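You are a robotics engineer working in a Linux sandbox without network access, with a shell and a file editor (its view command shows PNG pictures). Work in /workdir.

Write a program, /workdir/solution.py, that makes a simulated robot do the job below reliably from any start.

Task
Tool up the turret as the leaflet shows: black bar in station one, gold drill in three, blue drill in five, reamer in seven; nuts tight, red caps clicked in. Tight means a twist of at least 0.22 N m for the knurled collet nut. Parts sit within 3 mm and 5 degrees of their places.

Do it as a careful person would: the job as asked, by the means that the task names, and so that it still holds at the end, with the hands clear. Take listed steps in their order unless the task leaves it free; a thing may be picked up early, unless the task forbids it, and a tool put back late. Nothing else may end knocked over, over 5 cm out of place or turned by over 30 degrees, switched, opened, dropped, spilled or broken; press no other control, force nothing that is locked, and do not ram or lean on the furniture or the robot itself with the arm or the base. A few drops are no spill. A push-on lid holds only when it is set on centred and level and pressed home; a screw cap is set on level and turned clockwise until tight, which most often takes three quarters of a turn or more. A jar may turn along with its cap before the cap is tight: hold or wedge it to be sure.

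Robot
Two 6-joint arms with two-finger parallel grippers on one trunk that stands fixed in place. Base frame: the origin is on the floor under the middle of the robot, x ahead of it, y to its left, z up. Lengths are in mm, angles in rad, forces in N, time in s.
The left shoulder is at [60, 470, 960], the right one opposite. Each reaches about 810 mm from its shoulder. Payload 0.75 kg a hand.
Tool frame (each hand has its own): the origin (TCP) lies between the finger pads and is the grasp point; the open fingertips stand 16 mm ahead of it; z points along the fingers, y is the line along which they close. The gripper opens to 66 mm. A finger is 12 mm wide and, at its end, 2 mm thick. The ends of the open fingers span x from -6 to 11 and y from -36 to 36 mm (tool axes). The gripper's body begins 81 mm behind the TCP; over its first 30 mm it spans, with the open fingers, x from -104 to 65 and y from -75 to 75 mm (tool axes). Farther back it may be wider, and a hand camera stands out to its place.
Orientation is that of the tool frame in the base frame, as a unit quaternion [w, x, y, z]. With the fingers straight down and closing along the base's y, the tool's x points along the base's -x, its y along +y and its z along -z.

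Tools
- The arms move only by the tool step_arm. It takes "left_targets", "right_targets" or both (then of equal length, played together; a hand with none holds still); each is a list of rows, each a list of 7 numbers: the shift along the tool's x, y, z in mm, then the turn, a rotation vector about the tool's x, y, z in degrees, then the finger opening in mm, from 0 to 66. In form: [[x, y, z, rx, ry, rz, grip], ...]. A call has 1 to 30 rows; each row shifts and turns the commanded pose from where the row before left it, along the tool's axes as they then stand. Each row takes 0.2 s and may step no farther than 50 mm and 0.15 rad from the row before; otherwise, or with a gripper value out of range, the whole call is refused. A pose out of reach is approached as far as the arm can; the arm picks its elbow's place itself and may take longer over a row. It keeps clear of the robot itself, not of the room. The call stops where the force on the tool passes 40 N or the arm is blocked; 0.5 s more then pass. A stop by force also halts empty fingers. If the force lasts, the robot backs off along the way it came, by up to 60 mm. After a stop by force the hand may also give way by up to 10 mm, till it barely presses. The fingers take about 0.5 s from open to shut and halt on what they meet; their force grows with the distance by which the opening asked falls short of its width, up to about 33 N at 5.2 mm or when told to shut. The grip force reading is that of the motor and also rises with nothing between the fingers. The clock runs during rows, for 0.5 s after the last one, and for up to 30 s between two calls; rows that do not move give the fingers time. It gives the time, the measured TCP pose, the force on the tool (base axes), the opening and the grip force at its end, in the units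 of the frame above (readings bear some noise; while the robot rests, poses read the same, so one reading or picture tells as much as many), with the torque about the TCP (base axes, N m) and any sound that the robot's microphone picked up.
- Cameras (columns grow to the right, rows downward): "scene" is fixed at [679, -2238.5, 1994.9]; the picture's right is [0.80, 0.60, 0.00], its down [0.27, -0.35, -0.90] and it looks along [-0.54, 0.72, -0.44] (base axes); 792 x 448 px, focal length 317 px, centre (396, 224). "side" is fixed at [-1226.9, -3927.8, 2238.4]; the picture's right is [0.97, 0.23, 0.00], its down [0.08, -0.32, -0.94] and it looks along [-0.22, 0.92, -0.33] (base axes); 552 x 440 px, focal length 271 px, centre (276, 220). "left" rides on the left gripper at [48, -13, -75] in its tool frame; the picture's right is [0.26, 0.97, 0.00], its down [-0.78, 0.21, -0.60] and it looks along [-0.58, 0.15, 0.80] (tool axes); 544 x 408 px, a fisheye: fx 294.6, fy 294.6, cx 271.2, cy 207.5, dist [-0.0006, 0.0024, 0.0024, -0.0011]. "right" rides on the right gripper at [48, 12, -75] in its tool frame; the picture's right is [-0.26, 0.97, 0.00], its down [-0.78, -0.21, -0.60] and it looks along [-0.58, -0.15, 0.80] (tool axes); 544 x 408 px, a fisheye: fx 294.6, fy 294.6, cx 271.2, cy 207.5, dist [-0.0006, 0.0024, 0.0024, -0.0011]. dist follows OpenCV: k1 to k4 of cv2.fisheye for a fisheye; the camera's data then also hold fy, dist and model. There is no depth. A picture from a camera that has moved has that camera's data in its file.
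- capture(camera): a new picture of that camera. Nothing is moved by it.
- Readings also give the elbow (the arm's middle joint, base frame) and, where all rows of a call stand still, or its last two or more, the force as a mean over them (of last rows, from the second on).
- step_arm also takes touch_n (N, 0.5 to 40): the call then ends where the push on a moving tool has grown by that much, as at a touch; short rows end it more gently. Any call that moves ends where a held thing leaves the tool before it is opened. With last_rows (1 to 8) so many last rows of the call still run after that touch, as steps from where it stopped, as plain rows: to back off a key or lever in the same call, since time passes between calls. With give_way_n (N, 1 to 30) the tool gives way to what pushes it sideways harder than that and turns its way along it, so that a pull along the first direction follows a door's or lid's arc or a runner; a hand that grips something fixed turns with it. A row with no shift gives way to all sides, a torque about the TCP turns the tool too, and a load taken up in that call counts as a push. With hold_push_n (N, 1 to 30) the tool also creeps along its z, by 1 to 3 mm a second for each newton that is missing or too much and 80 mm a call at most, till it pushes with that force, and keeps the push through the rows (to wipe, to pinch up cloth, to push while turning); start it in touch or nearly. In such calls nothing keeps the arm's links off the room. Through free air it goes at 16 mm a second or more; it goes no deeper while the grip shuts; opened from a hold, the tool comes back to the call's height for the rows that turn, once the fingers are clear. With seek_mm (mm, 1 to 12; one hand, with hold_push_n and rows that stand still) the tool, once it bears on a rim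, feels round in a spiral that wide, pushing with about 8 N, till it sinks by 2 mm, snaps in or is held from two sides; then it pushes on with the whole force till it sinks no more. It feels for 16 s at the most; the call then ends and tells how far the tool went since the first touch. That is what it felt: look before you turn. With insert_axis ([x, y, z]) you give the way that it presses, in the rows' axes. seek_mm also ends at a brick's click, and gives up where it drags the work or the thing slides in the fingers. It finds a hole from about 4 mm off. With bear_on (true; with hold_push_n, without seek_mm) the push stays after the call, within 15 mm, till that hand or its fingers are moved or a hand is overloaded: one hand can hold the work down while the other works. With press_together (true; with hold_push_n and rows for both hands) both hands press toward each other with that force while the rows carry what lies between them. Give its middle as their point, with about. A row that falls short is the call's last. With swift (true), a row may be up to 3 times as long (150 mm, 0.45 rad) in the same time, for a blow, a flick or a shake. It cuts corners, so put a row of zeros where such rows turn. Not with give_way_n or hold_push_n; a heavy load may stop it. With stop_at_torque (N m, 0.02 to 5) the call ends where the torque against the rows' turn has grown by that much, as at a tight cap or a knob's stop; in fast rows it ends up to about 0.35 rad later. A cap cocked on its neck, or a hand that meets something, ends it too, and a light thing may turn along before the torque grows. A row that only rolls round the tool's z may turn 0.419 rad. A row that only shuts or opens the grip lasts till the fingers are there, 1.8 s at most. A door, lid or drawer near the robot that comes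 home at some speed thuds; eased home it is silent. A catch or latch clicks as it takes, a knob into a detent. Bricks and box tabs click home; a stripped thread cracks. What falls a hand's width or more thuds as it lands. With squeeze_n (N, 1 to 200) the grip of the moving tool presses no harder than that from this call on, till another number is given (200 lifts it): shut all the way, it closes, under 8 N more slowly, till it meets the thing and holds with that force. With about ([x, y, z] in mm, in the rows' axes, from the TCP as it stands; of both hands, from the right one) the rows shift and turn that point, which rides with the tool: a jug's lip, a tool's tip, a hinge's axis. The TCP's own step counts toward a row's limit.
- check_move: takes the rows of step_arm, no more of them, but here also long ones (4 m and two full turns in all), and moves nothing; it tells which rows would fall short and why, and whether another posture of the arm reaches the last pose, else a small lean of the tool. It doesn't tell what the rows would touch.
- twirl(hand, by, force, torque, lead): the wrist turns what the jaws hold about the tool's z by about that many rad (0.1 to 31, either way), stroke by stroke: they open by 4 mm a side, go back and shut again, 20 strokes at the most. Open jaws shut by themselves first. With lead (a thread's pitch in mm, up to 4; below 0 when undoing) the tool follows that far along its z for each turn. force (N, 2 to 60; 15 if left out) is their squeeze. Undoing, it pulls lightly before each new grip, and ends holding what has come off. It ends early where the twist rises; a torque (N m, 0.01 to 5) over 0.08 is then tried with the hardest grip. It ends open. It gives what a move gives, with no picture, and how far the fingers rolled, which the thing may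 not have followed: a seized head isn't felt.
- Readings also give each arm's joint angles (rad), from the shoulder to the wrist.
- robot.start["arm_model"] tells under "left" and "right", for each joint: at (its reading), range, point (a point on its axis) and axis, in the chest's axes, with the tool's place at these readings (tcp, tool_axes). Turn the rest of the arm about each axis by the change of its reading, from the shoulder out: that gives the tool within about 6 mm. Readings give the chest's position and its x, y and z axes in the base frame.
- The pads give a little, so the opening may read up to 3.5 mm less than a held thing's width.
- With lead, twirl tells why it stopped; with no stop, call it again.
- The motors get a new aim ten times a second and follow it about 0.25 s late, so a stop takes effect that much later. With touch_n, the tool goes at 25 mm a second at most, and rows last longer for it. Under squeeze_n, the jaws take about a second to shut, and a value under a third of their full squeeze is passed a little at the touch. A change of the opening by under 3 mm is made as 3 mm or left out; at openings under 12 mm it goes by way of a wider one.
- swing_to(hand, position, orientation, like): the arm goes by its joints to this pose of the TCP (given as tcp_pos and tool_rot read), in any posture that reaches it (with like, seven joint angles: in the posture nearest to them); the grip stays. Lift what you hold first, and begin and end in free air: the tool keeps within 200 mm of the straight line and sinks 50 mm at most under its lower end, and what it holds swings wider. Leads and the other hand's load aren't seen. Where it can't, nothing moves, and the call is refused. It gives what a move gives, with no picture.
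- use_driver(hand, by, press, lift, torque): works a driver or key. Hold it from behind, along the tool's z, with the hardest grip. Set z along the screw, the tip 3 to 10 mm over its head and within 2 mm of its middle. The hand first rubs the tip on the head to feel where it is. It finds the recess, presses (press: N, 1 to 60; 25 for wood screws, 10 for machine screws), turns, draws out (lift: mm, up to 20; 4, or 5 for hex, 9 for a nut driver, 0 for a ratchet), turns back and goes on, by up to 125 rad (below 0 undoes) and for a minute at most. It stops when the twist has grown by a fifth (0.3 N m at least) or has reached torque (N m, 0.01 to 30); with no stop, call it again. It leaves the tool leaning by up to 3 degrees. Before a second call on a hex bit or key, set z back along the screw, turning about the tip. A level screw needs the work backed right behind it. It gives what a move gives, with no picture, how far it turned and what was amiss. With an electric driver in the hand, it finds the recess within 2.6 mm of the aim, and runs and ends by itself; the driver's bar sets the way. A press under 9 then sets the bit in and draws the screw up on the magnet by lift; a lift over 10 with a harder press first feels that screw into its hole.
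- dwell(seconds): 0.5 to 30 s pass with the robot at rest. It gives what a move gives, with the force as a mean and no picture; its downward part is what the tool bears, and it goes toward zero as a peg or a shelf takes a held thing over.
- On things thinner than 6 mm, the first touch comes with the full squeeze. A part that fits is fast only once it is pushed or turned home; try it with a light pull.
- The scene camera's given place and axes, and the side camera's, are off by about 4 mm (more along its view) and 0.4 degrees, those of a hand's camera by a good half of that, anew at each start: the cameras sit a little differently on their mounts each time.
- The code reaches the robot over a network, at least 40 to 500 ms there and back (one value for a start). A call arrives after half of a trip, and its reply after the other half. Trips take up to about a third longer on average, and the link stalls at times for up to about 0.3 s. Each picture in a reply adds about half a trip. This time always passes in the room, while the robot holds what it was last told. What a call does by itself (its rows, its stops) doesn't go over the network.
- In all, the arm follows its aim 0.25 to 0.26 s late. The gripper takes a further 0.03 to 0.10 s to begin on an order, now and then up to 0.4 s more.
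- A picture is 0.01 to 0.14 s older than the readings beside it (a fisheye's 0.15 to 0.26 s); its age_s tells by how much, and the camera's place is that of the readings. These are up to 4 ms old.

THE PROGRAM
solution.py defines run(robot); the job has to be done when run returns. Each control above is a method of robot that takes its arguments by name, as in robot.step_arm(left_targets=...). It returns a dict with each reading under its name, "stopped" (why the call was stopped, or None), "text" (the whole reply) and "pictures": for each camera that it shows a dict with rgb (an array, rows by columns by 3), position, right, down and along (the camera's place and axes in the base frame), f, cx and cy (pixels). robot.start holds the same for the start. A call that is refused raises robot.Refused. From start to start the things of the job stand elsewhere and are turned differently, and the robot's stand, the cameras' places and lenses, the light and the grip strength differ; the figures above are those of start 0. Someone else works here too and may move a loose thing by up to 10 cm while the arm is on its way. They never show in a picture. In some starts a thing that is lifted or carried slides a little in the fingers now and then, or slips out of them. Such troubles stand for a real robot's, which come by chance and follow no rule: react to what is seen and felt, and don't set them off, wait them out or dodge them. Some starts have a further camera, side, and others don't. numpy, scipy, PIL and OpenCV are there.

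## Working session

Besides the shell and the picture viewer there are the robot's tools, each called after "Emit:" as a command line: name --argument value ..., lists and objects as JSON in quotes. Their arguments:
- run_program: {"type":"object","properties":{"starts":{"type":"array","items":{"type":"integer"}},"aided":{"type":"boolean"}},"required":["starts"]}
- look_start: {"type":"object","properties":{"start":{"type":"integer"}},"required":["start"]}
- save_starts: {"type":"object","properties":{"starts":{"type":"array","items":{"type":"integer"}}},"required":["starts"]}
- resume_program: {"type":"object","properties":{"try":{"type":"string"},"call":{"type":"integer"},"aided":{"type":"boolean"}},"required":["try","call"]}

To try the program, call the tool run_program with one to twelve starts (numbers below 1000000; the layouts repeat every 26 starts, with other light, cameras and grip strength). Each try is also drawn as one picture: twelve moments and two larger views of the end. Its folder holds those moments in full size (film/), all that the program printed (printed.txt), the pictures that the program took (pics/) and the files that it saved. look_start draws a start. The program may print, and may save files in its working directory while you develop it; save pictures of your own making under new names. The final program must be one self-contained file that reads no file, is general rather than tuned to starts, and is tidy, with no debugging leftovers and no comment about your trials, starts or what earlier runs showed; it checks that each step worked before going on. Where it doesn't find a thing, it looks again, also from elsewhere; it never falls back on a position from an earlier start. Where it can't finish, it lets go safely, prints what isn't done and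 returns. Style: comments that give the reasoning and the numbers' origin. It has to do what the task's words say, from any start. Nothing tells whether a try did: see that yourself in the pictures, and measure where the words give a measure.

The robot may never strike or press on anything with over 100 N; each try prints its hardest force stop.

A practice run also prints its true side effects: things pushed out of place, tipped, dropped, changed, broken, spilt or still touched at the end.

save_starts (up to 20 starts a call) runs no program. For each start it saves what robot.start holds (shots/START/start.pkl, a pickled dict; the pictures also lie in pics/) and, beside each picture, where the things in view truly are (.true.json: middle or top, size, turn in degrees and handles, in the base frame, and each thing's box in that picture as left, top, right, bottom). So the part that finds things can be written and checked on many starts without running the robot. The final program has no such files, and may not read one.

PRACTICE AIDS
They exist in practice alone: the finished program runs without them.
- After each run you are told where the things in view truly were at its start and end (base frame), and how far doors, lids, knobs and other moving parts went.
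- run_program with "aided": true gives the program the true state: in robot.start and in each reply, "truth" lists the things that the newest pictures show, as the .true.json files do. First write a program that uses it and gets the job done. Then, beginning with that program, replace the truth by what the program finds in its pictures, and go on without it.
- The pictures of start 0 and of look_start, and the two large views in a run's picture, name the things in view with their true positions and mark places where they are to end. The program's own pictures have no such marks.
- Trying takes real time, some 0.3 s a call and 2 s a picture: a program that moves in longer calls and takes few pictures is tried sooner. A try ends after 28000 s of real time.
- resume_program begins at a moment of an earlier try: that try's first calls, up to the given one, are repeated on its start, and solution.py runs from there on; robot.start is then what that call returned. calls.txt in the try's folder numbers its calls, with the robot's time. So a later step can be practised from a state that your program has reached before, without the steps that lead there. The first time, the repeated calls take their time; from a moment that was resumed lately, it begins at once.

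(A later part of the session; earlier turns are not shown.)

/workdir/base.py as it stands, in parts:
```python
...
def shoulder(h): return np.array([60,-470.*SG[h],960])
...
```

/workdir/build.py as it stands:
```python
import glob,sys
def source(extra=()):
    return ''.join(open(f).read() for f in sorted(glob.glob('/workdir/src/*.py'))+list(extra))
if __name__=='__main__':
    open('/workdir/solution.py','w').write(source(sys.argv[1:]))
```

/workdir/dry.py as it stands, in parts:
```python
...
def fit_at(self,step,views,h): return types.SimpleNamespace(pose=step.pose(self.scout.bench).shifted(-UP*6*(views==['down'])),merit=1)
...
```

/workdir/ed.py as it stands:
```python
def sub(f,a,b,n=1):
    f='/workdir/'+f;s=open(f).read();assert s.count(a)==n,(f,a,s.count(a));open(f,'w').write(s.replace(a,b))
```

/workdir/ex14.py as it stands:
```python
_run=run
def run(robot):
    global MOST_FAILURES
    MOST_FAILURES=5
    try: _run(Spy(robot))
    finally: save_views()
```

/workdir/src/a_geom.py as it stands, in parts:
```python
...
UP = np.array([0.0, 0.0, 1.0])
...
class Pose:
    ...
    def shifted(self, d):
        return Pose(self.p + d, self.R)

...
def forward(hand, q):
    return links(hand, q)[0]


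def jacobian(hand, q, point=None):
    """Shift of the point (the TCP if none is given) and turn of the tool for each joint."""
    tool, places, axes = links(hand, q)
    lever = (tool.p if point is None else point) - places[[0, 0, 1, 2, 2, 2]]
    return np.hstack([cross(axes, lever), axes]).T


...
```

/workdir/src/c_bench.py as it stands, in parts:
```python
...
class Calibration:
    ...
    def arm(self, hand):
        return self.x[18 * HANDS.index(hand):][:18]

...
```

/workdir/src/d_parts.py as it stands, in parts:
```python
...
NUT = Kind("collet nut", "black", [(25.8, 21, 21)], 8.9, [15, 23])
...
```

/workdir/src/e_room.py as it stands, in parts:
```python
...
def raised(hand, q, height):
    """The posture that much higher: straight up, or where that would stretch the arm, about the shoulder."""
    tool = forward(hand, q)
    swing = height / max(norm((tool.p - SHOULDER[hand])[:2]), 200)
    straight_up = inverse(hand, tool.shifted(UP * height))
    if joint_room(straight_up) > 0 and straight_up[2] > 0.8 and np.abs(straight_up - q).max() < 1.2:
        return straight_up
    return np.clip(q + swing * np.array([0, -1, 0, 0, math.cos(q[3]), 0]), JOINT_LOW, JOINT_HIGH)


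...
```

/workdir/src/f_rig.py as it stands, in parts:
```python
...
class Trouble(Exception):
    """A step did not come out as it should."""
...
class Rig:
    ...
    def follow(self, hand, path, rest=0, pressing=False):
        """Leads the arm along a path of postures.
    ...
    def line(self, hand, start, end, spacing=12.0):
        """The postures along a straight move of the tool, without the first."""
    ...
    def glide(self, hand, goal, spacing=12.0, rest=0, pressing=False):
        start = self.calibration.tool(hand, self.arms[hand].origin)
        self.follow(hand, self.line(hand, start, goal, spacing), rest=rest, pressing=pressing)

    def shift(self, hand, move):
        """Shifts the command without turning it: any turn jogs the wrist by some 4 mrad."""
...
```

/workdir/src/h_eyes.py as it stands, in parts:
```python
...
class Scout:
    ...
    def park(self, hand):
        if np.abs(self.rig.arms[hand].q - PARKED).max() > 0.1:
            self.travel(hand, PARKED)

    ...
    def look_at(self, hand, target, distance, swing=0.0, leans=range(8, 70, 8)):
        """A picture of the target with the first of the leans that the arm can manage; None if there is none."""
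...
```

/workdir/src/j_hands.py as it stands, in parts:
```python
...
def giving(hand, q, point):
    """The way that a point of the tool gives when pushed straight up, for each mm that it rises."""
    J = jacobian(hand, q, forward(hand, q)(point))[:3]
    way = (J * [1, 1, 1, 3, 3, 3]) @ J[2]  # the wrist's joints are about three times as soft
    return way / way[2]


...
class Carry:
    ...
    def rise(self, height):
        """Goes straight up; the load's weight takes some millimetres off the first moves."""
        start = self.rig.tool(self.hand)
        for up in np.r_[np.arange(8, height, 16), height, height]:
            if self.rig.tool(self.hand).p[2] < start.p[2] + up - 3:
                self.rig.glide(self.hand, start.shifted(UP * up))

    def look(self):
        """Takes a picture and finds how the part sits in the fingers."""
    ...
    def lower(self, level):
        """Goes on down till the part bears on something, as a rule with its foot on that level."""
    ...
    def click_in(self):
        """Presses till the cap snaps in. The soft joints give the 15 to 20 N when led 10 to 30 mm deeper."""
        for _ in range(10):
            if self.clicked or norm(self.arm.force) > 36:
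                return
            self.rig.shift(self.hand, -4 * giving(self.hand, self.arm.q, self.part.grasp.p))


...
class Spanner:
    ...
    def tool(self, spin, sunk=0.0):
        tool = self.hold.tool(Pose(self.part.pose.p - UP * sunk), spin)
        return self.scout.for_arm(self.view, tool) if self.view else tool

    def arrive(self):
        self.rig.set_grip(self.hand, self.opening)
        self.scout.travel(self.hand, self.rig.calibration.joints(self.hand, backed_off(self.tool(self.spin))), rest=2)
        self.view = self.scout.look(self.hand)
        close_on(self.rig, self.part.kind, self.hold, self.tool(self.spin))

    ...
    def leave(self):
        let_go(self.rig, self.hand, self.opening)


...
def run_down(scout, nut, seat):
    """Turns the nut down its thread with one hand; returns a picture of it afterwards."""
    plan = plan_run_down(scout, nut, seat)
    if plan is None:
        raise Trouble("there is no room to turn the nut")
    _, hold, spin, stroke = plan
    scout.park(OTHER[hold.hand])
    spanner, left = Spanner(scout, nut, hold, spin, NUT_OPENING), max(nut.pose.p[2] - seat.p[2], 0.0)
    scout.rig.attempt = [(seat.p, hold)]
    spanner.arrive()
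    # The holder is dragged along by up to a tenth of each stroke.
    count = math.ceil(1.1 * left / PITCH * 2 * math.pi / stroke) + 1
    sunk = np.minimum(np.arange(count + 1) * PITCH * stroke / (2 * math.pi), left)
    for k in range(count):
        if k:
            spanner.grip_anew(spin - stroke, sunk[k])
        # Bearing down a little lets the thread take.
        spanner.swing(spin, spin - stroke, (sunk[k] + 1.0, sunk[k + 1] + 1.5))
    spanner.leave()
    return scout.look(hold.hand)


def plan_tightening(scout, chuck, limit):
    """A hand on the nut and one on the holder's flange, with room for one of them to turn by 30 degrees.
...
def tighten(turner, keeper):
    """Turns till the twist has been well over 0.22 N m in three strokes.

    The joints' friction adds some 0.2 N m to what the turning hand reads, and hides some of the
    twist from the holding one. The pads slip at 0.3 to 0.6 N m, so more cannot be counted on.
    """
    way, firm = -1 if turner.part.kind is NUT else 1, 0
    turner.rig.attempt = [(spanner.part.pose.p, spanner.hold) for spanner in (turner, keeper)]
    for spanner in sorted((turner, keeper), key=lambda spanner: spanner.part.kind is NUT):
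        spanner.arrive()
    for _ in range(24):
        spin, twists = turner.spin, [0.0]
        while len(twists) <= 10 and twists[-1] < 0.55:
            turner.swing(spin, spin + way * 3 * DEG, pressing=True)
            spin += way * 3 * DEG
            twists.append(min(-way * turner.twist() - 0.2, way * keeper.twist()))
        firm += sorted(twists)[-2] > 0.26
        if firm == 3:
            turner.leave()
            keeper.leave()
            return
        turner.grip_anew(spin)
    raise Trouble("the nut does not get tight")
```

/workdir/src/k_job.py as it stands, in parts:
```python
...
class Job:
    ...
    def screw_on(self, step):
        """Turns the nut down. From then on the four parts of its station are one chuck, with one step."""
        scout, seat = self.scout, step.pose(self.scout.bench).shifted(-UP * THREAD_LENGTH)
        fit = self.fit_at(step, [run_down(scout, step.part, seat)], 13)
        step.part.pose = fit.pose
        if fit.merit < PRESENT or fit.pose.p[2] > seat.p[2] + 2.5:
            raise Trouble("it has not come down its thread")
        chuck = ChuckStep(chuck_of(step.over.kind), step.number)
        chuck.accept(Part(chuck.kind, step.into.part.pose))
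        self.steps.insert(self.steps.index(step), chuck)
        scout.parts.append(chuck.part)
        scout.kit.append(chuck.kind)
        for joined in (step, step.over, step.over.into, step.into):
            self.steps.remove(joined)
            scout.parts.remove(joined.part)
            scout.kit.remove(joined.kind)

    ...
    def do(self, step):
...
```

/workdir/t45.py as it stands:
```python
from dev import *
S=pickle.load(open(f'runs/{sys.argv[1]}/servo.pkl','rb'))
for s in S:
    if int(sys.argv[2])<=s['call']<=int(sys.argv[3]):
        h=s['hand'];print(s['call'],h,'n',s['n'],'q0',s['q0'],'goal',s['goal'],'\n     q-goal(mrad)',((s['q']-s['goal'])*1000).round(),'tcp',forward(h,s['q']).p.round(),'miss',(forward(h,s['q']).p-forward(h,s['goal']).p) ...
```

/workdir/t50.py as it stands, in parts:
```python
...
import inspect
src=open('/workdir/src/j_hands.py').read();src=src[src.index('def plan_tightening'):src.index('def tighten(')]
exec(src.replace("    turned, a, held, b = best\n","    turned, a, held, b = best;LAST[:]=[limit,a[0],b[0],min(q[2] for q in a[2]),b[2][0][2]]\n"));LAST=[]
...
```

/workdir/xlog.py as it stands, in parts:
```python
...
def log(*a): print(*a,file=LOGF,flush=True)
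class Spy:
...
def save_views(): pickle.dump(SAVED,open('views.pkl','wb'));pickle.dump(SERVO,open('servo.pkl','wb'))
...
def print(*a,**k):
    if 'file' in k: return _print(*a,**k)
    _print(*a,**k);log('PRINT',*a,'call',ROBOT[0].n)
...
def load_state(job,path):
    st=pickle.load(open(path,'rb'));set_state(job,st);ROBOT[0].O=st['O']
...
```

```bash
cd /workdir && sed -n 130,275p src/g_find.py; cat ex21.py; echo ----; cat ex20.py; cat ed.py dev.py off.py dry.py
```

```text
    """The views that show the point and its surroundings best."""
    cloud = point + 20 * np.array([(0, 0, 0), (1, 0, 0), (-1, 0, 0), (0, 1, 0), (0, -1, 0), (0, 0, 1)])
    rated = []
    for view in views:
        share = (view.shows(cloud) & ~hidden(solids + view.blockers, view.camera.p, cloud + 3 * UP)).mean()
        if share > 0.4:
            rated.append((share ** 2 / norm(point - view.camera.p), view))
    return [view for _, view in sorted(rated, key=lambda pair: -pair[0])[:most]]


def part_edges(kind, pose, view, solids, spacing):
    edges = kind.edges(pose, view.camera.p, spacing)
    edges = edges[view.shows(edges.points)]
    return edges[~hidden(solids + view.blockers, view.camera.p, edges.points + 0.7 * UP, -0.3)]


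class Fit:
    """A part's pose as fitted to the edges in some views, and how well it suits them."""

    def __init__(self, kind, pose, doubt, views, solids, reaches=(5, 3, 2), start=None):
        """pose and doubt are what is known beforehand: the spread of the middle's place and of the turn."""
        self.kind, self.views = kind, views
        middle = Pose(UP * kind.length / 2)
        expected, fitted, prior = pose @ middle, (start or pose) @ middle, np.linalg.inv(doubt)
        for reach in reaches:
            found, rows = [], []
            for view in views:
                edges = part_edges(kind, fitted @ middle.inv(), view, solids, 2.0)
                offset, weight, gain, seen = find_edges(view, view.camera, edges, reach)
                found.append((offset, weight, seen))
                rows.append(np.hstack([gain, cross(edges.points - fitted.p, gain)]))
            (offset, weight, seen), rows = (np.concatenate(column) for column in zip(*found)), np.vstack(rows)
            step, self.information, _ = robust_step(rows, offset, weight, 0.4 * reach, prior, fitted.step_to(expected))
            fitted = fitted.nudged(step)
        self.pose, self.middle = fitted @ middle.inv(), fitted.p
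        self.count = int(seen.sum())
        # A few points in view agree with anything, so they count as so many misses more.
        self.agrees = agreement(offset - rows @ step, weight, seen) * self.count / (self.count + 12)
        self.solids = solids

    @cached_property
    def coloured(self):
        """From 0 to 1: whether the part's place has the part's colour."""
        core, found = self.pose(self.kind.core), []
        for view in self.views:
            shown = core[view.shows(core) & ~hidden(self.solids + view.blockers, view.camera.p, core, -0.5)]
            found.append(has_colour(self.kind.colour, colour_ratios(view, view.project(shown)) - view.backdrop.wood))
        found = np.concatenate(found)
        return min(1.0, found.sum() / (len(found) + 2) / (0.45 if self.kind.colour == "steel" else 0.75))

    @property
    def merit(self):
        return self.agrees * self.coloured


@lru_cache(maxsize=None)
def all_directions(count=130):
    """Directions spread evenly over the sphere, some 18 degrees apart."""
    z = np.linspace(-1, 1, count)
    return [math.sqrt(1 - h * h) * flat(2.39996 * k) + h * UP for k, h in enumerate(z)]


def search_part(kind, spot, directions, views, solids, bench, tries):
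    """Tries the part near the spot with its axis in these directions; returns the best fits."""
    steps = np.arange(-21, 22, 3.0)
    support = float(level_under(spot[None], bench)[0])
    rated = []
    for axis in directions:
        # Upright it may stand in a hole; otherwise it rests on the table or on a fixture.
        levels = np.arange(support, -2, -3.5) if axis[2] == 1 else sorted({0.0, support})
        shifts = (ground_grid(steps, steps).reshape(-1, 1, 3) + np.outer(levels, UP)).reshape(-1, 3)
        pose = kind.resting(axis, np.r_[spot[:2], bench.p[2]])
        middle, merit, count = pose(UP * kind.length / 2), 0, 12
        for view in views:
            edges = kind.edges(pose, view.camera.p, 5.0)
            edges = edges[~hidden(solids, view.camera.p, edges.points + UP * (support + 1))]
            pixels, normal, _ = edge_frames(view, view.camera, edges)
            # Over so small a range the whole outline just slides across the picture.
            slide = view.project(middle + shifts) - view.project(middle)
            field = sample(edge_field(view), pixels + slide[:, None], cv2.INTER_NEAREST)
            merit = merit + field[..., 0] @ (normal[:, 0] ** 2 - normal[:, 1] ** 2) + field[..., 1] @ (2 * normal.prod(1))
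            count += len(edges)
        rated.append((merit.max() / count, pose.shifted(shifts[merit.argmax()])))
    doubt = np.diag(spread(4, 10) ** 2)
    return [Fit(kind, pose, doubt, views, solids, (4, 3, 2, 2)) for _, pose in sorted(rated, key=lambda pair: -pair[0])[:tries]]


def overlaps(kind, pose, solids):
    """Whether the part would run through another one."""
    return clearance(placed(kind.balls, pose), [solid for solid in solids if isinstance(solid, Rod)], 0.0) < -4


SURE = 0.53  # the merit of a part in its true pose is 0.6 to 0.85; that of anything else stays under 0.45


def find_parts(wanted, views, bench, solids):
    """Finds as many of the wanted kinds as it can, where no solid is as yet; returns their fits.

    Most parts stand upright, which is quick to try. What is left over is then tried in any pose.
    """
    wanted, solids, found, doubtful = list(wanted), list(solids), [], []
    clutter = Clutter(views, bench, solids)
    clutter.strike_off(solid for solid in solids if isinstance(solid, Rod))

    def fits_at(spot, kinds, directions, tries):
        near = views_of(spot, views, solids)
        return [fit for kind in dict.fromkeys(kinds) if near
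                for fit in search_part(kind, spot, directions, near, solids, bench, tries)
                if fit.merit > SURE and not overlaps(kind, fit.pose, solids)]

    def take_best(fits):
        if fits:
            best = max(fits, key=lambda fit: fit.merit)
            found.append(best)
            wanted.remove(best.kind)
            solids.extend(best.kind.rods(best.pose))
            clutter.strike_off(best.kind.rods(best.pose))

    for spot in clutter.spots(50):
        upright = fits_at(spot, wanted, [UP], 1)
        if not upright:
            doubtful.append(spot)
        elif not any(fit.merit > 0.65 and angle_between(fit.pose.R[:, 2], UP) < 8 * DEG for fit in upright):
            # A squat part on its side passes fairly well for one that stands.
            upright += fits_at(spot, [fit.kind for fit in upright], all_directions(), 6)
        take_best(upright)
    for spot in doubtful[:12]:
        if all(rod.distance(spot) > 10 for rod in solids if isinstance(rod, Rod)):
            take_best(fits_at(spot, wanted, all_directions(), 6))
    return found


def find_tools(wanted, slots, views, solids):
    """The fits of those tools that stand in one of the slots."""
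    doubt, fits, found = np.diag(spread([1, 1, 0.5], 2) ** 2), [], []
    for pose in slots:
        near = views_of(pose(60 * UP), views, solids)
        fits += [Fit(kind, pose, doubt, near, solids, (3, 2)) for kind in wanted if near]
    for fit in sorted(fits, key=lambda fit: -fit.merit):
        if fit.merit > 0.35 and all(fit.kind is not other.kind and norm(fit.pose.p - other.pose.p) > 20 for other in found):
            found.append(fit)
    return found
def run(robot):
    robot=Spy(robot);rig=Rig(robot);rng=np.random.default_rng(0);out=[]
    sc=Scout(rig)
    for h in HANDS: sc.park(h)
    while len(out)<420:
        h=HANDS[len(out)%2];R=aimed(rng.uniform(-180,180)*DEG,rng.uniform(-80,80)*DEG)
        if R[0,2]<-0.2: continue
        p=np.array([rng.uniform(230,330),MIRROR[h]*rng.uniform(-580,200),rng.uniform(750,850)])
        d=np.array([1.,0,0]) if rng.random()<.6 else UP
        poses=[Pose(p+d*s,R) for s in np.arange(160,-41,-8.)]
        Q=[inverse(h,x) for x in poses]
        ok=[joint_room(q)>0 for q in Q]
        n=ok.index(False) if False in ok else len(ok)
        if n<15 or np.abs(np.diff(Q[:n],axis=0)).max()>.2: continue
        q0=rig.arms[h].q;lead=[forward(h,q) for q in np.linspace(q0,Q[0],5)]
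        P=lead+poses[1:n];rows=[rig.arms[h].row((a.inv()@b).p,turn_of((a.inv()@b).R)) for a,b in zip(P,P[1:])]
        try: t=robot.check_move(**{h+'_targets':rows})['text']
        except robot.Refused as e: t='REFUSED '+str(e)
        out.append((h,Q[:n],t))
    pickle.dump(out,open('probe.pkl','wb'))
    for o in out[:14]: print(len(o[1]),o[2][:400])
----
def run(robot):
    R=Spy(robot);job=Job(R)
    try:
        job.scout.find_bench();log('bench',job.scout.bench.p,'call',R.n)
        job.take_stock();dump_state(job,'0')
        T={(t['name'],tuple(t['centre'])):t for d in SAVED for t in d['truth']};R.truth=list(T.values())
        worst=max((norm(np.array(min((t for t in R.truth if KN.get(t['name']) is p.kind),key=lambda t:norm(t['centre']-R.O-job.scout.bench.inv()(p.middle)))['centre'])-R.O-job.scout.bench.inv()(p.middle)),p.kind.name) for p in job.scout.parts)
        print('parts',len(job.scout.parts),'worst',worst,'views',len(SAVED),'MB',__import__('resource').getrusage(0).ru_maxrss//1024,'cpu',round(time.process_time()))
        for p in job.scout.parts: log('  ',p.kind.name,job.scout.bench.inv()(p.middle),vs_truth(job.scout,p.kind,p.pose))
    except Trouble as t: print('TROUBLE',t)
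    finally: save_views()
def sub(f,a,b,n=1):
    f='/workdir/'+f;s=open(f).read();assert s.count(a)==n,(f,a,s.count(a));open(f,'w').write(s.replace(a,b))
import glob,pickle,sys,time,json
for f in sorted(glob.glob('/workdir/src/*.py')): exec(compile(open(f).read(),f,'exec'))
from mont import mont
np.set_printoptions(precision=2,suppress=True,linewidth=200)
def given(p): return Pose(p['position'],Rotation.from_matrix(np.array([p['right'],p['down'],p['along']]).T).as_matrix())
def mounts_of(S): return {h:forward(h,np.array(S['arm_model'][h]['at'])[REAL_JOINTS]).inv()@given(S['pictures'][h]) for h in HANDS}
def load(run):
    L=pickle.load(open(f'runs/{run}/log.pkl','rb'));S=L[0][2];M=mounts_of(S);V=[]
    for n,k,r in L:
        for h,p in r['pictures'].items():
            if h in HANDS:
                q=np.array(r[h+'_joint angles'])[REAL_JOINTS]
                v=View(h,p,q,r[h+'_gripper_width']);v.given=given(p);v.reply=r;V.append(v)
    return S,M,V
def draw(v,E=None,cam=None,s=1.8,gamma=1,mask=False,col=(0,255,0)):
    im=cv2.resize((255*(v.rgb[...,::-1]/255)**gamma).astype(np.uint8),None,fx=s,fy=s,interpolation=cv2.INTER_CUBIC)
    if mask:
        m=cv2.resize(v.free*255,im.shape[1::-1]);im[cv2.Canny(m,50,100)>0]=(0,0,255)
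    if E is not None: dots(im,v,E.points,cam,s,col)
    return im
def dots(im,v,X,cam=None,s=1.8,col=(0,255,0)):
    for u in (v.project(X,cam)+.5)*s-.5:
        if np.abs(u).max()<5000: cv2.circle(im,(int(round(u[0]*8)),int(round(u[1]*8))),6,col,-1,cv2.LINE_AA,3)
def views(run):
    out=[]
    for d in pickle.load(open(f'runs/{run}/views.pkl','rb')):
        d['pic']=dict(d['pic'],rgb=cv2.imdecode(d['pic']['jpg'],1)) if 'jpg' in d['pic'] else d['pic'];v=View(d['hand'],d['pic'],d['q'],d['opening']);v.mount=Pose(*d['mount']);v.place(Pose(*d['camera']),v.mount);v.mask_fingers(v.mount);v.anchored=d['anchored'];v.d=d
        v.blockers=[Balls('o',np.c_[d['other'],d['otherr']])] if d.get('other') is not None else []
        out.append(v)
    return out
def crop(v,c,half=45,size=300,gamma=.8):
    """virtual pinhole looking at c, upright"""
    z=unit(c-v.camera.p);x=unit(cross(z,UP)) if abs(z[2])<.999 else np.array([0,1.,0]);y=cross(z,x)
    g=(np.arange(size)+.5)/size*2*half-half
    P=c+g[None,:,None]*x+g[:,None,None]*y
    im=sample(v.rgb,v.project(P),cv2.INTER_CUBIC)
    d=norm(c-v.camera.p)
    def pr(X):
        Y=X-v.camera.p;k=d/(Y@z);return (np.stack([Y@x*k,Y@y*k],-1)+half)/(2*half)*size-.5
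    return (255*(im[...,::-1]/255)**gamma).astype(np.uint8).copy(),pr
def pts(im,U,col=(0,255,0),r=5):
    for u in U:
        if np.abs(u).max()<5000: cv2.circle(im,(int(round(u[0]*8)),int(round(u[1]*8))),r,col,-1,cv2.LINE_AA,3)
KN={'boring holder':BORING_HOLDER,'collet holder':COLLET_HOLDER,'reducing sleeve':SLEEVE,'spring collet':COLLET,'knurled collet nut':NUT,'blanking cap':CAP,'twist drill':GOLD_DRILL,'boring bar':BLACK_BAR,'reamer':REAMER,'short spot drill':BLUE_DRILL}
def truth_of(V):
    T={(t['name'],tuple(t['centre'])):t for v in V for t in v.d['truth'] or []}
    d=[t for t in T.values() if t['name']=='twist drill'][0]['centre']
    O=np.array([round((d[0]-60)/5)*5,round((d[1]+192.5)/10)*10,740.])
    return [dict(t,c=np.array(t['centre'])-O,kind=KN.get(t['name']),foot=t['foot_top_z'][0]-740) for t in T.values()]
from dev import *
exec(open('/workdir/state.py').read())
class Fake:
    Refused=Exception
    def __init__(s):
        s.start=pickle.load(open('/workdir/shots/5/start.pkl','rb'))
KINDS={k.name:k for k in KIT}
def job_from(path):
    job=Job(Fake());set_state(job,pickle.load(open(path,'rb')))
    for h in HANDS: job.rig.arms[h].q=PARKED.copy()
    return job
def nearest(balls,solids,n=3):
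    out=[]
    for s in solids:
        d=s.distance(balls[:,:3])-balls[:,3];i=d.argmin();out.append((round(float(d[i]),1),s.name,int(i),balls[i].round()))
    return sorted(out,key=lambda t:t[0])[:n]
from off import *
from t20 import layout
import dev,types
OUT=[]
def tag(k): return k.name.split()[0][:3]+k.name.split()[-1][:1]
def route(rig,h,q,sc):
    try: rig.route(h,q,sc.solids())
    except Trouble:
        OUT[-1]+='!route';print('route',rig.arms[h].q,q,forward(h,rig.arms[h].q).p,forward(h,q).p,[nearest(rig.balls(h,x),sc.solids(),1) for x in (rig.arms[h].q,q)],trunk_gap(h,q))
    rig.arms[h].q=q
def take(self,site,ap):
    rig,h,part=self.rig,self.hand,self.part;rig.clicks+=1;self.c=ap.cost
    OUT.append('%s%d%s'%(h[0],round(self.hold.lean/DEG),'' if self.hold.height==part.kind.grips[0] else 'h%d'%self.hold.height))
    for hh in HANDS: rig.arms[hh].q=PARKED.copy()
    tool=self.hold.tool(site.pose,ap.spin);rig.arms[h].opening=ap.opening;route(rig,h,rig.calibration.joints(h,backed_off(tool)),self.scout)
    part.grasp=tool.inv()@site.pose;part.pose=None;rig.arms[h].load=part;rig.arms[h].opening=grip_width(part.kind,self.hold.height)
    rig.arms[h].q=rig.calibration.joints(h,tool.shifted(UP*site.lift))
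def over(self,site,ap):
    rig,h=self.rig,self.hand;self.site,self.approach=site,ap;OUT[-1]+='/%.0f+%.0f'%(self.c,ap.cost)
    route(rig,h,rig.calibration.joints(h,self.hold.tool(site.pose,ap.spin).shifted(UP*site.lift)),self.scout)
def put(self,site,ap):
    over(self,site,ap);rig,h=self.rig,self.hand
    rig.arms[h].load=None;self.part.pose=site.pose;rig.arms[h].opening=ap.opening;rig.arms[h].q=rig.calibration.joints(h,backed_off(self.hold.tool(site.pose,ap.spin)));route(rig,h,PARKED,self.scout)
def drag(self,other,end):
    B=self.scout.bench.inv();OUT.append('DRAG(%s %d,%d>%d,%d by %s)'%(tag(other.kind),*B(other.pose.p)[:2],*B(end)[:2],tag(self.kind)));other.pose=Pose(end)
Carry.take,Carry.put,Carry.bring_over,Carry.drag=take,put,over,drag
Carry.rise=Carry.look=lambda *a:None
Rig.relax=Scout.look=lambda *a:None
def fit_at(self,step,views,h): return types.SimpleNamespace(pose=step.pose(self.scout.bench).shifted(-UP*6*(views==['down'])),merit=1)
Job.fit_at=fit_at
def rd(scout,nut,seat):
    r=plan_run_down(scout,nut,seat);OUT.append('RUN:'+('%s%d/%.0f'%(r[1].hand[0],round(r[3]/DEG),r[0]) if r else 'NONE'));return 'down'
dev.run_down=rd
dev.tighten=lambda *r: OUT.append('T:'+','.join('%s%s%d'%(s.part.kind.name[7],s.hand[0],round(s.hold.lean/DEG)) for s in r))
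old_aside=Job.set_aside
def aside(self,part,*a):
    OUT.append('[aside '+tag(part.kind));r=old_aside(self,part,*a);OUT.append('%s]'%('' if r else 'FAILED'));return r
Job.set_aside=aside
def fresh(n,jit=0):
    O,parts,lf=layout(n);job=Job(Fake());sc=job.scout;c=sc.calibration;c.put_bench(O);c.sightings=[1]
    if jit:
        c.x[:36]=np.random.default_rng(jit).normal(size=36)*np.r_[c.ARM_DOUBT,c.ARM_DOUBT]*.8;c.update()
    sc.parts=[Part(KINDS[p.kind.name],Pose(p.pose.p,p.pose.R)) for p in parts];sc.leaflet=Pose(lf.p,lf.R)
    for h in HANDS: job.rig.arms[h].q=PARKED.copy()
    return job
def dry(job,name,full=False):
    t0=time.time();OUT.clear();sc=job.scout;B=sc.bench;lines=[' '.join(OUT)]
    for _ in range(40):
        st=next((s for s in job.steps if s.ready and not s.done),None)
        if st is None: break
        OUT.clear();OUT.append(tag(st.kind)+str(st.number)+':')
        if not st.part and not job.candidates(st): sc.parts.append(Part(st.kind,st.pose(B)));st.accept(sc.parts[-1]);st.clicked=True
        try: job.do(st)
        except Trouble as t:
            OUT.append('NONE(%s)'%t)
            if not st.part: p=job.candidates(st)[0];OUT.append(str(B.inv()(p.middle).round()));p.pose=st.pose(B);st.accept(p);st.clicked=True
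            else: st.done=True
        l=' '.join(OUT).replace(': ',':')
        import re
        if full or re.search(r'NONE|DRAG|route|aside|[/+][7-9]\b|[/+]\d\d\b(?<!0)|[/+][1-4]0\b(?!/)|chu\w1',l): lines.append(l)
    print(name,B.p[:2].round(),'%.0fs'%(time.time()-t0),'  '.join(lines),flush=True)
    return job
if __name__=='__main__':
    for a in sys.argv[1:]:
        if a.endswith('pkl'): dry(job_from(a),a)
        else: dry(fresh(*map(int,a.split(':'))),a)
```

```bash
cd /workdir && grep -l load_state ex*.py; cat ex19.py; grep -n "STATE" runs/039_start2/log.txt | sed -n 18,26p; grep -n -B2 "TAKE chuck" runs/039_start7/log.txt | head -5
```

```text
exnut.py
def run(robot):
    rig=Rig(Spy(robot));h='right';arm=rig.arms[h];D=[];rng=np.random.default_rng(0)
    rig.follow(h,[PARKED]);rig.follow('left',[PARKED])
    def shift(d,comp):
        P=forward(h,arm.q);dq=inverse(h,P.shifted(d))-arm.q
        way=np.where(np.abs(dq)>0.6e-3,np.sign(dq),arm.way)
        if comp:
            wrist=links(h,arm.q)[1][2];d=d+jacobian(h,arm.q,wrist)[:3,:3]@((way-arm.way)[:3]*np.array([1.5,0,1.0])*1e-3)
        arm.way=way
        rig.send(h,[arm.row(P.R.T@d),arm.row()])
    for i,(p,hd,lean) in enumerate((((380,-40,880),50,30),((500,80,890),30,50),((445,-63,880),90,30))):
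        P=Pose(p,aimed(hd*DEG,lean*DEG));pt=P.inv()(P.p-40*UP);q=inverse(h,P);log('POSTURE',i,q)
        SLACK[1]=0.022e-3*norm((links(h,q)[1][2]-SHOULDER[h])[:2]);SLACK[2]=3e-3
        rig.follow(h,[inverse(h,P.shifted(60*UP))],rest=1)
        for gain,comp in ((0.7,0),(1.0,0),(0.7,1)):
          for k in range(4):
            G=P.shifted(np.r_[rng.normal(size=2)*3,0]);T=G(pt)
            rig.follow(h,[inverse(h,G.shifted(36*UP))],rest=1)
            rig.follow(h,[inverse(h,G.shifted(20*UP))],rest=1)
            out=[]
            for s in range(20):
                m=forward(h,arm.q)(pt)-T;out.append('%.1f,%.1f,%.0f'%tuple(m))
                if m[2]<-1: break
                shift(np.r_[-gain*m[:2],-2.2],comp)
            log(gain,comp,' '.join(out))
    rig.follow(h,[inverse(h,P.shifted(100*UP))],rest=1)
254:STATE 17 call 1018 t 2142.8
266:STATE 18 call 1076 t 2240.5
280:STATE 19 call 1153 t 2379.4
307:STATE 20 call 1207 t 2479.4
309:STATE 21 call 1207 t 2479.4
319:STATE 22 call 1248 t 2550.4
329:STATE 23 call 1288 t 2618.4
339:STATE 24 call 1333 t 2697.5
350:STATE 25 call 1370 t 2757.7
227-STATE 12 call 1013 t 1421.6
228-DO the chuck with the reamer for station 7 1 f 0
229:TAKE chuck with the reamer left lean 20 h80 spin 10 open 58 cost 0.0 [ 0.  83.  25.5] lift 62.0 call 1013 t 1421.6
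--
239-STATE 13 call 1071 t 1498.5
```

```bash
cd /workdir && cp -r src bak/src_c9a && cat > e1.py <<'EOF'
from ed import sub
sub('src/j_hands.py','''    """The way that a point of the tool gives when pushed straight up, for each mm that it rises."""
    J = jacobian(hand, q, forward(hand, q)(point))[:3]
    way = (J * [1, 1, 1, 3, 3, 3]) @ J[2]  # the wrist's joints are about three times as soft
    return way / way[2]
''','''    """How the joints give when a point of the tool is pushed straight up, for each mm that it rises."""
    lever = jacobian(hand, q, forward(hand, q)(point))[2]
    way = lever * [1, 1, 1, 3, 3, 3]  # the wrist's joints are about three times as soft
    return way / (way @ lever)
''')
sub('src/j_hands.py','''            self.rig.shift(self.hand, -4 * giving(self.hand, self.arm.q, self.part.grasp.p))
''','''            hand, q, foot = self.hand, self.arm.q, self.part.grasp.p
            self.rig.shift(hand, -4 * jacobian(hand, q, forward(hand, q)(foot))[:3] @ giving(hand, q, foot))
''')
sub('src/j_hands.py','''        """Goes straight up; the load's weight takes some millimetres off the first moves."""
        start = self.rig.tool(self.hand)
        for up in np.r_[np.arange(8, height, 16), height, height]:
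            if self.rig.tool(self.hand).p[2] < start.p[2] + up - 3:
                self.rig.glide(self.hand, start.shifted(UP * up))
''','''        """Goes straight up.

        Where the part lags, by its weight or because it binds, the next step is led the way that the
        joints give. The pull is then straight up, and does not cock the part in its hole.
        """
        rig, hand = self.rig, self.hand
        start, risen, lag = rig.tool(hand), 0.0, 0.0
        for _ in range(round(height / 8) + 6):
            if risen > height - 3:
                return
            up = min(risen + (8 if lag or risen < 4 else 16), height)
            path = rig.line(hand, rig.tool(hand), start.shifted(UP * (up - lag)))
            rig.follow(hand, [q + lag * giving(hand, q, self.hold.pad) for q in path])
            risen = rig.tool(hand).p[2] - start.p[2]
            lag = min(up - risen, 8.0) if up - risen > 4 else 0.0
        raise Trouble(f"the {self.kind.name} does not come up")
''')
sub('src/j_hands.py','''    for spanner in sorted((turner, keeper), key=lambda spanner: spanner.part.kind is NUT):
        spanner.arrive()
''','''    lower, upper = sorted((turner, keeper), key=lambda spanner: spanner.part.kind is NUT)
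    upper.scout.park(upper.hand)
    lower.arrive()
    upper.arrive()
''')
sub('src/j_hands.py','''returns a picture of it afterwards."""''','''returns pictures of it afterwards."""''')
sub('src/j_hands.py','''    spanner.leave()
    return scout.look(hold.hand)
''','''    spanner.leave()
    # From above, its height is hard to tell.
    views = [scout.look(hold.hand), scout.look_at(hold.hand, nut.middle, 230, leans=(40, 32, 48, 24, 16))]
    return [view for view in views if view]
''')
sub('src/k_job.py','''self.fit_at(step, [run_down(scout, step.part, seat)], 13)''','''self.fit_at(step, run_down(scout, step.part, seat), 13)''')
sub('src/e_room.py','''    tool = forward(hand, q)
    swing = height''','''    tool = forward(hand, q)
    # At 1130 mm the hand is clear of everything; further up, the wrist would come over the shoulder.
    height = float(np.clip(1130 - tool.p[2], 0, height))
    swing = height''')
sub('dry.py',"views==['down']","views=='down'")
EOF
python3 e1.py && cat > exres.py <<'EOF'
def run(robot):
    R=Spy(robot);job=Job(R);load_state(job,STATE_PATH)
    try:
        for _ in range(N_STEPS):
            step=next(s for s in job.steps if s.ready and not s.done)
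            job.do(step)
    except Trouble as t: print('TROUBLE',t)
    finally: save_views()
EOF
cat > res.sh <<'EOF'
#!/bin/bash
# res.sh run state nsteps
printf "\nSTATE_PATH='/workdir/runs/$1/state_$2.pkl';N_STEPS=$3\n" > /workdir/resarg.py
cd /workdir; python3 build.py state.py xlog.py resarg.py ${4:-exres.py}; grep "^STATE $2 " runs/$1/log.txt
EOF
chmod +x res.sh; ./res.sh 039_start2 17 2
```

```text
STATE 17 call 1018 t 2142.8
```

Emit:
resume_program --try "039_start2" --call 1018 --aided true

```text
start 2: the program ran to its end; ended at 2308 s after 102 calls; force stops 2, the hardest at 40 N; side effects: none; picture: runs/040_start2/film.png
truly, at the start (base frame, mm): boring holder middle [509.0, 272.0, 775.0], turned 137.0 degrees; reducing sleeve middle [382.0, -34.0, 759.0], turned -36.0 degrees; boring holder middle [332.0, 98.0, 775.0], turned -17.0 degrees; reducing sleeve middle [639.0, -283.0, 759.0], turned 115.0 degrees; collet holder middle [425.0, 274.0, 778.0], turned 110.0 degrees; spring collet middle [371.0, -624.0, 759.0], turned 98.0 degrees; collet holder middle [640.0, 41.0, 778.0], turned 20.0 degrees; spring collet middle [321.0, -215.0, 759.0], turned -5.0 degrees; twist drill middle [555.0, -323.0, 801.0], turned -90.0 degrees; boring bar middle [555.0, -377.0, 794.0], turned -90.0 degrees; reamer middle [555.0, -432.0, 796.0], turned -90.0 degrees; short spot drill middle [555.0, -488.0, 785.0], turned -90.0 degrees; knurled collet nut middle [324.0, -129.0, 753.0], turned -42.0 degrees; knurled collet nut middle [496.0, 7.0, 753.0], turned 62.0 degrees; blanking cap middle [451.0, -599.0, 754.0], turned 71.0 degrees; blanking cap middle [373.0, -226.0, 754.0], turned -40.0 degrees
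truly, at the end (base frame, mm): boring holder middle [509.0, 272.0, 775.0], turned 137.0 degrees; reducing sleeve middle [382.0, -34.0, 759.0], turned -36.0 degrees; boring holder middle [332.0, 98.0, 775.0], turned -17.0 degrees; collet holder middle [495.0, -47.0, 804.0], turned 107.0 degrees; spring collet middle [495.0, -47.0, 835.0], turned -170.0 degrees; collet holder middle [412.0, -130.0, 804.0], turned 3.0 degrees; spring collet middle [413.0, -131.0, 835.0], turned 90.0 degrees; twist drill middle [413.0, -131.0, 872.0], turned -6.0 degrees; boring bar middle [555.0, -377.0, 794.0], turned -90.0 degrees; reamer middle [495.0, -47.0, 867.0], turned 93.0 degrees; short spot drill middle [555.0, -488.0, 785.0], turned -90.0 degrees; knurled collet nut middle [495.0, -47.0, 845.0], turned -60.0 degrees; knurled collet nut middle [412.0, -130.0, 845.0], turned 128.0 degrees; blanking cap middle [436.0, -189.0, 802.0], turned 126.0 degrees; blanking cap middle [436.0, -71.0, 802.0], turned 142.0 degrees; blanking cap middle [554.0, -71.0, 802.0], turned 120.0 degrees
```

```bash
cd /workdir && ulimit -v 3000000; cat runs/040_start2/printed.txt | cut -c1-200; cut -c1-200 runs/040_start2/log.txt | grep -v swing | head -30;  python3 t45.py 040_start2 10 20 | grep -v goal.\\[ | cut -c1-230; grep -n "stop" runs/040_start2/calls.txt | head
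```

```text
STATE 0 call 0 t 2143.3
DO the chuck with the gold drill for station 3 1 f 0
TAKE chuck with the gold drill right lean 20 h80 spin 10 open 58 cost 0.0 [  0.2 -83.1  24.9] lift 62.0 call 0 t 2143.3
  confirm v [0, 1] [1, 1] a0.66 c1.00 d [-0.6  1.  -0.2] 
  look v2 a0.64 n224 dfoot [ 1.   0.8 -1. ] dax 0.6 corr [-0.2  0.3  0.4] 
 PUT [-83.    0.   25.5] spin 40 cost 0.0 lift 62.0 w 40.1 call 18
  look v3 a0.64 n224 dfoot [ 0.1 -0.   0.1] dax 0.1 corr [-0.3  0.2 -0. ] 
   feel_down True 0.7,-2.5,19.3(0) 0.2,1.0,14.6(-0) -0.5,0.6,9.9(-0) -0.4,0.6,7.3(-1) -1.2,0.2,4.0(1) -0.5,0.9,0.6(1) -0.9,0.7,-1.1(-1) 0.2,1.7,-2.8(-1) 0.5,1.8,-5.1(-0) F [ 0.6  1.5 -1.4] lead [0. 0.
   lower None 0.5,1.8,31.4(0) 0.4,1.5,22.3(-1) 0.2,1.8,12.0(0) 0.7,1.7,1.1(1) 1.0,2.2,0.0(-2) 1.7,3.0,-0.1(-5) 2.1,3.3,-0.2(-8) F [-2.7 -2.5  8.7] lead [-1.  -0.8 -7.7] call 36
 AT the chuck with the gold drill for station 3 v [4] a0.62 c1.00 n291 [ 0.2  0.8 25.5] home True  t 2204.5
SPANNER left collet holder lean 70 spin 330 call 42
    T[-0.2 -0.8  0.7] t0/0 y7 w 45.0
SPANNER right collet nut lean 30 spin 170 call 50
    T[-0.1 -0.4  0.1] t0/0 y144 w 41.2
STATE 1 call 102 t 2308.1
DO the chuck with the gold drill for station 3 1 f 0
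     q-goal(mrad) [ 1. 14. -0. -1.  2.  2.] tcp [ 495. -219.  856.] miss [-1.7 -0.7 -7.3] F [  1.5   1.8 -14.5] M [ 0.18 -0.1  -0.07] chuck with the gold drill
     q-goal(mrad) [ 1. 13. -1. -2. 13.  2.] tcp [ 497. -218.  857.] miss [-3.1 -1.4 -7. ] F [  9.9   5.5 -13. ] M [-0.15  0.25 -0.06] chuck with the gold drill
     q-goal(mrad) [ 1.  8.  0. -0.  2.  0.] tcp [ 498. -217.  861.] miss [-1.2 -0.4 -4.5] F [  9.8   6.9 -15. ] M [-0.02  0.22 -0.07] chuck with the gold drill
     q-goal(mrad) [ 1. -8.  6. -0. -8.  1.] tcp [ 498. -217.  871.] miss [0.  0.3 2.6] F [  6.1   3.1 -14.1] M [ 0.09  0.   -0.1 ] chuck with the gold drill
     q-goal(mrad) [  1.  -3.  10.  -3. -13.   2.] tcp [ 496. -218.  887.] miss [-0.4 -0.3 -0.9] F [  2.6   3.1 -16.2] M [ 0.1  -0.22 -0.07] chuck with the gold drill
     q-goal(mrad) [-3.  3. -2.  5.  6. -3.] tcp [ 496. -218.  902.] miss [ 0.  -1.  -0.9] F [  1.7   1.8 -15.8] M [ 0.07 -0.11 -0.07] chuck with the gold drill
     q-goal(mrad) [-3.  1.  2. -3.  0.  0.] tcp [ 496. -219.  916.] miss [ 0.3 -2.  -1.3] F [  1.6   0.5 -14.8] M [ 0.18 -0.07 -0.11] chuck with the gold drill
     q-goal(mrad) [ 11. -14.  -5. -25.  -4.  21.] tcp [ 412. -133.  928.] miss [1.1 3.2 8.9] F [ 1.1  1.4 -3.4] M [-0.06  0.27 -0.09] chuck with the gold drill
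     q-goal(mrad) [-4.  1. -1. -3. -4. -0.] tcp [ 414. -137.  922.] miss [ 2.4 -1.1  0.2] F [-1.   0.3 -2.2] M [ 0.06 -0.12 -0.05] chuck with the gold drill
```

```bash
cd /workdir && grep -c '!!' runs/040_start2/log.txt; ls shots/13/pics; cat t20.py | head -40; cat t51.py; sed -n 1,75p src/c_bench.py
```

```text
0
000_left.json
000_left.png
000_left.true.json
000_right.json
000_right.png
000_right.true.json
000_scene.json
000_scene.png
000_scene.true.json
000_side.json
000_side.png
000_side.true.json
from dev import *
class FakeRig:
    def __init__(s,O): s.calibration=Calibration(); s.calibration.put_bench(O)
def layout(n):
    T={}
    for f in glob.glob(f'shots/{n}/pics/*.true.json'):
        d=json.load(open(f))
        for t in (d if isinstance(d,list) else d.get('things',d)): T[(t['name'],tuple(t['centre']))]=t
    T=list(T.values())
    d=[t for t in T if t['name']=='twist drill'][0]['centre']
    O=np.array([round((d[0]-60)/5)*5,round((d[1]+192.5)/10)*10,740.])
    parts=[]
    for t in T:
        k=KN.get(t['name'])
        if k is None: continue
        c=np.array(t['centre'])
        if t['tilt']<4: parts.append(Part(k,Pose([c[0],c[1],t['foot_top_z'][0]])))
        else:
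            R=about_z((t['yaw']-90)*DEG)@about_y(t['tilt']*DEG)
            parts.append(Part(k,Pose(c-R[:,2]*k.length/2,R)))
    for k,s in zip(TOOLS,TOOL_SLOTS):
        if not any(p.kind is k for p in parts): parts.append(Part(k,Pose(O+s)))
    lf=[t for t in T if t['name']=='leaflet']
    if lf:
        a=(lf[0]['yaw']+90)*DEG;c=np.array(lf[0]['centre'])-O;c[2]=0
        lf=Pose(c-96.5*flat(a),about_z(a))
    else: lf=Pose([230.,0,0])
    return O,parts,lf
if __name__=='__main__':
  for n in map(int,sys.argv[1:]):
    O,parts,lf=layout(n);rig=FakeRig(O);B=rig.calibration.bench;t0=time.time();out=[]
    def solids(wo=None): return room_solids(B,lf)+[r for p in parts if p is not wo for r in p.solids()]
    for st in leaflet_steps():
        tag='%s%d'%(st.kind.name.split()[0][:3]+st.kind.name.split()[-1][:1],st.number);legs=[]
        for it in range(4):
            best=None
            for p in parts:
                if p.kind is st.kind and not p.step:
                    tg=st.site(B,solids(p))
                    r=first_leg(rig,Site(p.kind,p.pose,solids(p)),tg,best[0] if best else math.inf)
from dry import *
from why import why
for a in sys.argv[1:]:
    n,x,y=map(int,a.split(','));job=fresh(n);B=job.scout.bench
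    p=min(job.loose,key=lambda p:norm((B.inv()(p.middle)-[x,y,0])[:2]));print(n,B.p,p.kind.name,B.inv()(p.middle),p.pose.R[:,2],'leaflet',job.scout.leaflet.p,heading(job.scout.leaflet.R[:,0])/DEG)
    s=job.source(p);print('    cost',taking_cost(job.rig,s),'alone',taking_cost(job.rig,Site(p.kind,p.pose,job.scout.solids(job.loose))),'lift',s.lift);why(job.rig,s,3)


# ------------------------------------------------------------------------------- the fixtures
# Measured from calibrated hand camera pictures, in the bench's frame: its origin is on the table
# under the turret's middle, and station one lies towards -x.
TURRET_TOP, TURRET_APOTHEM, STATION_CIRCLE, STATION_RADIUS = 62.0, 116.1, 83.0, 10.25
HUB_RADIUS, HUB_TOP = 32.6, 65.3
OCTAGON = [TURRET_APOTHEM / math.cos(math.pi / 8) * flat((k + 0.5) * math.pi / 4)[:2] for k in range(8)]
# name: outline, top, holes, their radius
RACKS = {
    "holder rack": (rectangle(-45.3, 115.3, 164.8, 325.4), 43.6,
                    [(x, y) for x in (-5.1, 74.8) for y in (204.8, 284.7)], 10.8),
    "small rack": (rectangle(-137.1, -12.7, -414.4, -165.5), 22.0,
                   [(x, y) for x in (-44.4, -106.2) for y in (-196.7, -258.5, -320.3, -382.1)], 10.65),
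    "tool rack": (rectangle(32.3, 87.8, -385.2, -164.5), 33.0, [], 0.0)}
TOOL_SLOTS = [np.array([60.0, y, 5.0]) for y in (-192.5, -247.5, -302.5, -357.5)]
TABLE = rectangle(-215, 480, -595, 595)
LEAFLET_WIDTH, LEAFLET_DEPTH, LEAFLET_HEIGHT = 420.0, 193.0, 265.0


def station(number):
    """The middle of a station's mouth; they count counter-clockwise from the front."""
    return TURRET_TOP * UP - STATION_CIRCLE * flat((number - 1) * math.pi / 4)


def fixture_solids(bench):
    return [Prism("turret", bench, OCTAGON, 0, TURRET_TOP),
            Prism("turret base", bench, rectangle(-100, 100, -100, 100), 0, 10),
            Rod("hub", bench(UP * TURRET_TOP), UP, HUB_TOP - TURRET_TOP, HUB_RADIUS)
            ] + [Prism(name, bench, rack[0], 0, rack[1]) for name, rack in RACKS.items()]


def room_solids(bench, leaflet):
    """The bench with all that stands on and round it; leaflet is the middle of its front edge."""
    half, slope = LEAFLET_WIDTH / 2, math.hypot(LEAFLET_DEPTH, LEAFLET_HEIGHT)
    sheet = bench @ leaflet @ Pose(np.zeros(3), about_y(math.atan2(LEAFLET_DEPTH, LEAFLET_HEIGHT)))
    return fixture_solids(bench) + [
        Prism("leaflet", sheet, rectangle(-2, 30, -half, half), 0, slope),
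        Prism("leaflet base", bench @ leaflet, rectangle(0, LEAFLET_DEPTH, -half, half), 0, 4),
        Prism("table", bench, TABLE, -60, 0),
        Prism("tool chest", bench, rectangle(-50, 500, 625, 1400), -700, 235)]


def outline(corners, z, bright_inside):
    lines = []
    for a, b in zip(corners, np.roll(corners, -1, 0)):
        way = unit([*(b - np.asarray(a)), 0])
        lines.append(Edges.line([*a, z] + 3 * way, [*b, z] - 3 * way, 6, bright_inside * cross(way, UP)))
    return Edges.joined(lines)


@lru_cache(maxsize=None)
def fixture_edges():
    edges = [outline(OCTAGON, TURRET_TOP, 0), Edges.circle(UP * HUB_TOP, HUB_RADIUS, 36, 1)]
    edges += [Edges.circle(station(n), STATION_RADIUS, 18, 1) for n in range(1, 9)]
    for corners, top, holes, radius in RACKS.values():
        edges.append(outline(corners, top, 1))
        edges += [Edges.circle(np.array([*hole, top]), radius, 12, 1) for hole in holes]
    return Edges.joined(edges)


def visible_fixture_edges(view, bench, solids):
    edges = fixture_edges().moved(bench)
    eye = view.camera.p
    # The hub's near rim lies between two dark faces; only its far half is an edge of the picture.
    on_hub = np.abs(edges.points[:, 2] - bench.p[2] - HUB_TOP) < 0.5
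    edges = edges[~(on_hub & (((eye - edges.points) * edges.side).sum(1) < 0))]
    edges = edges[view.shows(edges.points)]
    lifted = edges.points + 0.6 * UP
    return edges[~hidden(fixture_solids(bench), eye, lifted) & ~hidden(solids, eye, lifted, 2.0)]


def find_turret(view, top):
    """Looks for the ring of black station mouths, as it would lie on the level z = top.
```

```bash
cd /workdir && python3 build.py state.py xlog.py ex14.py
```

```text
(no output)
```

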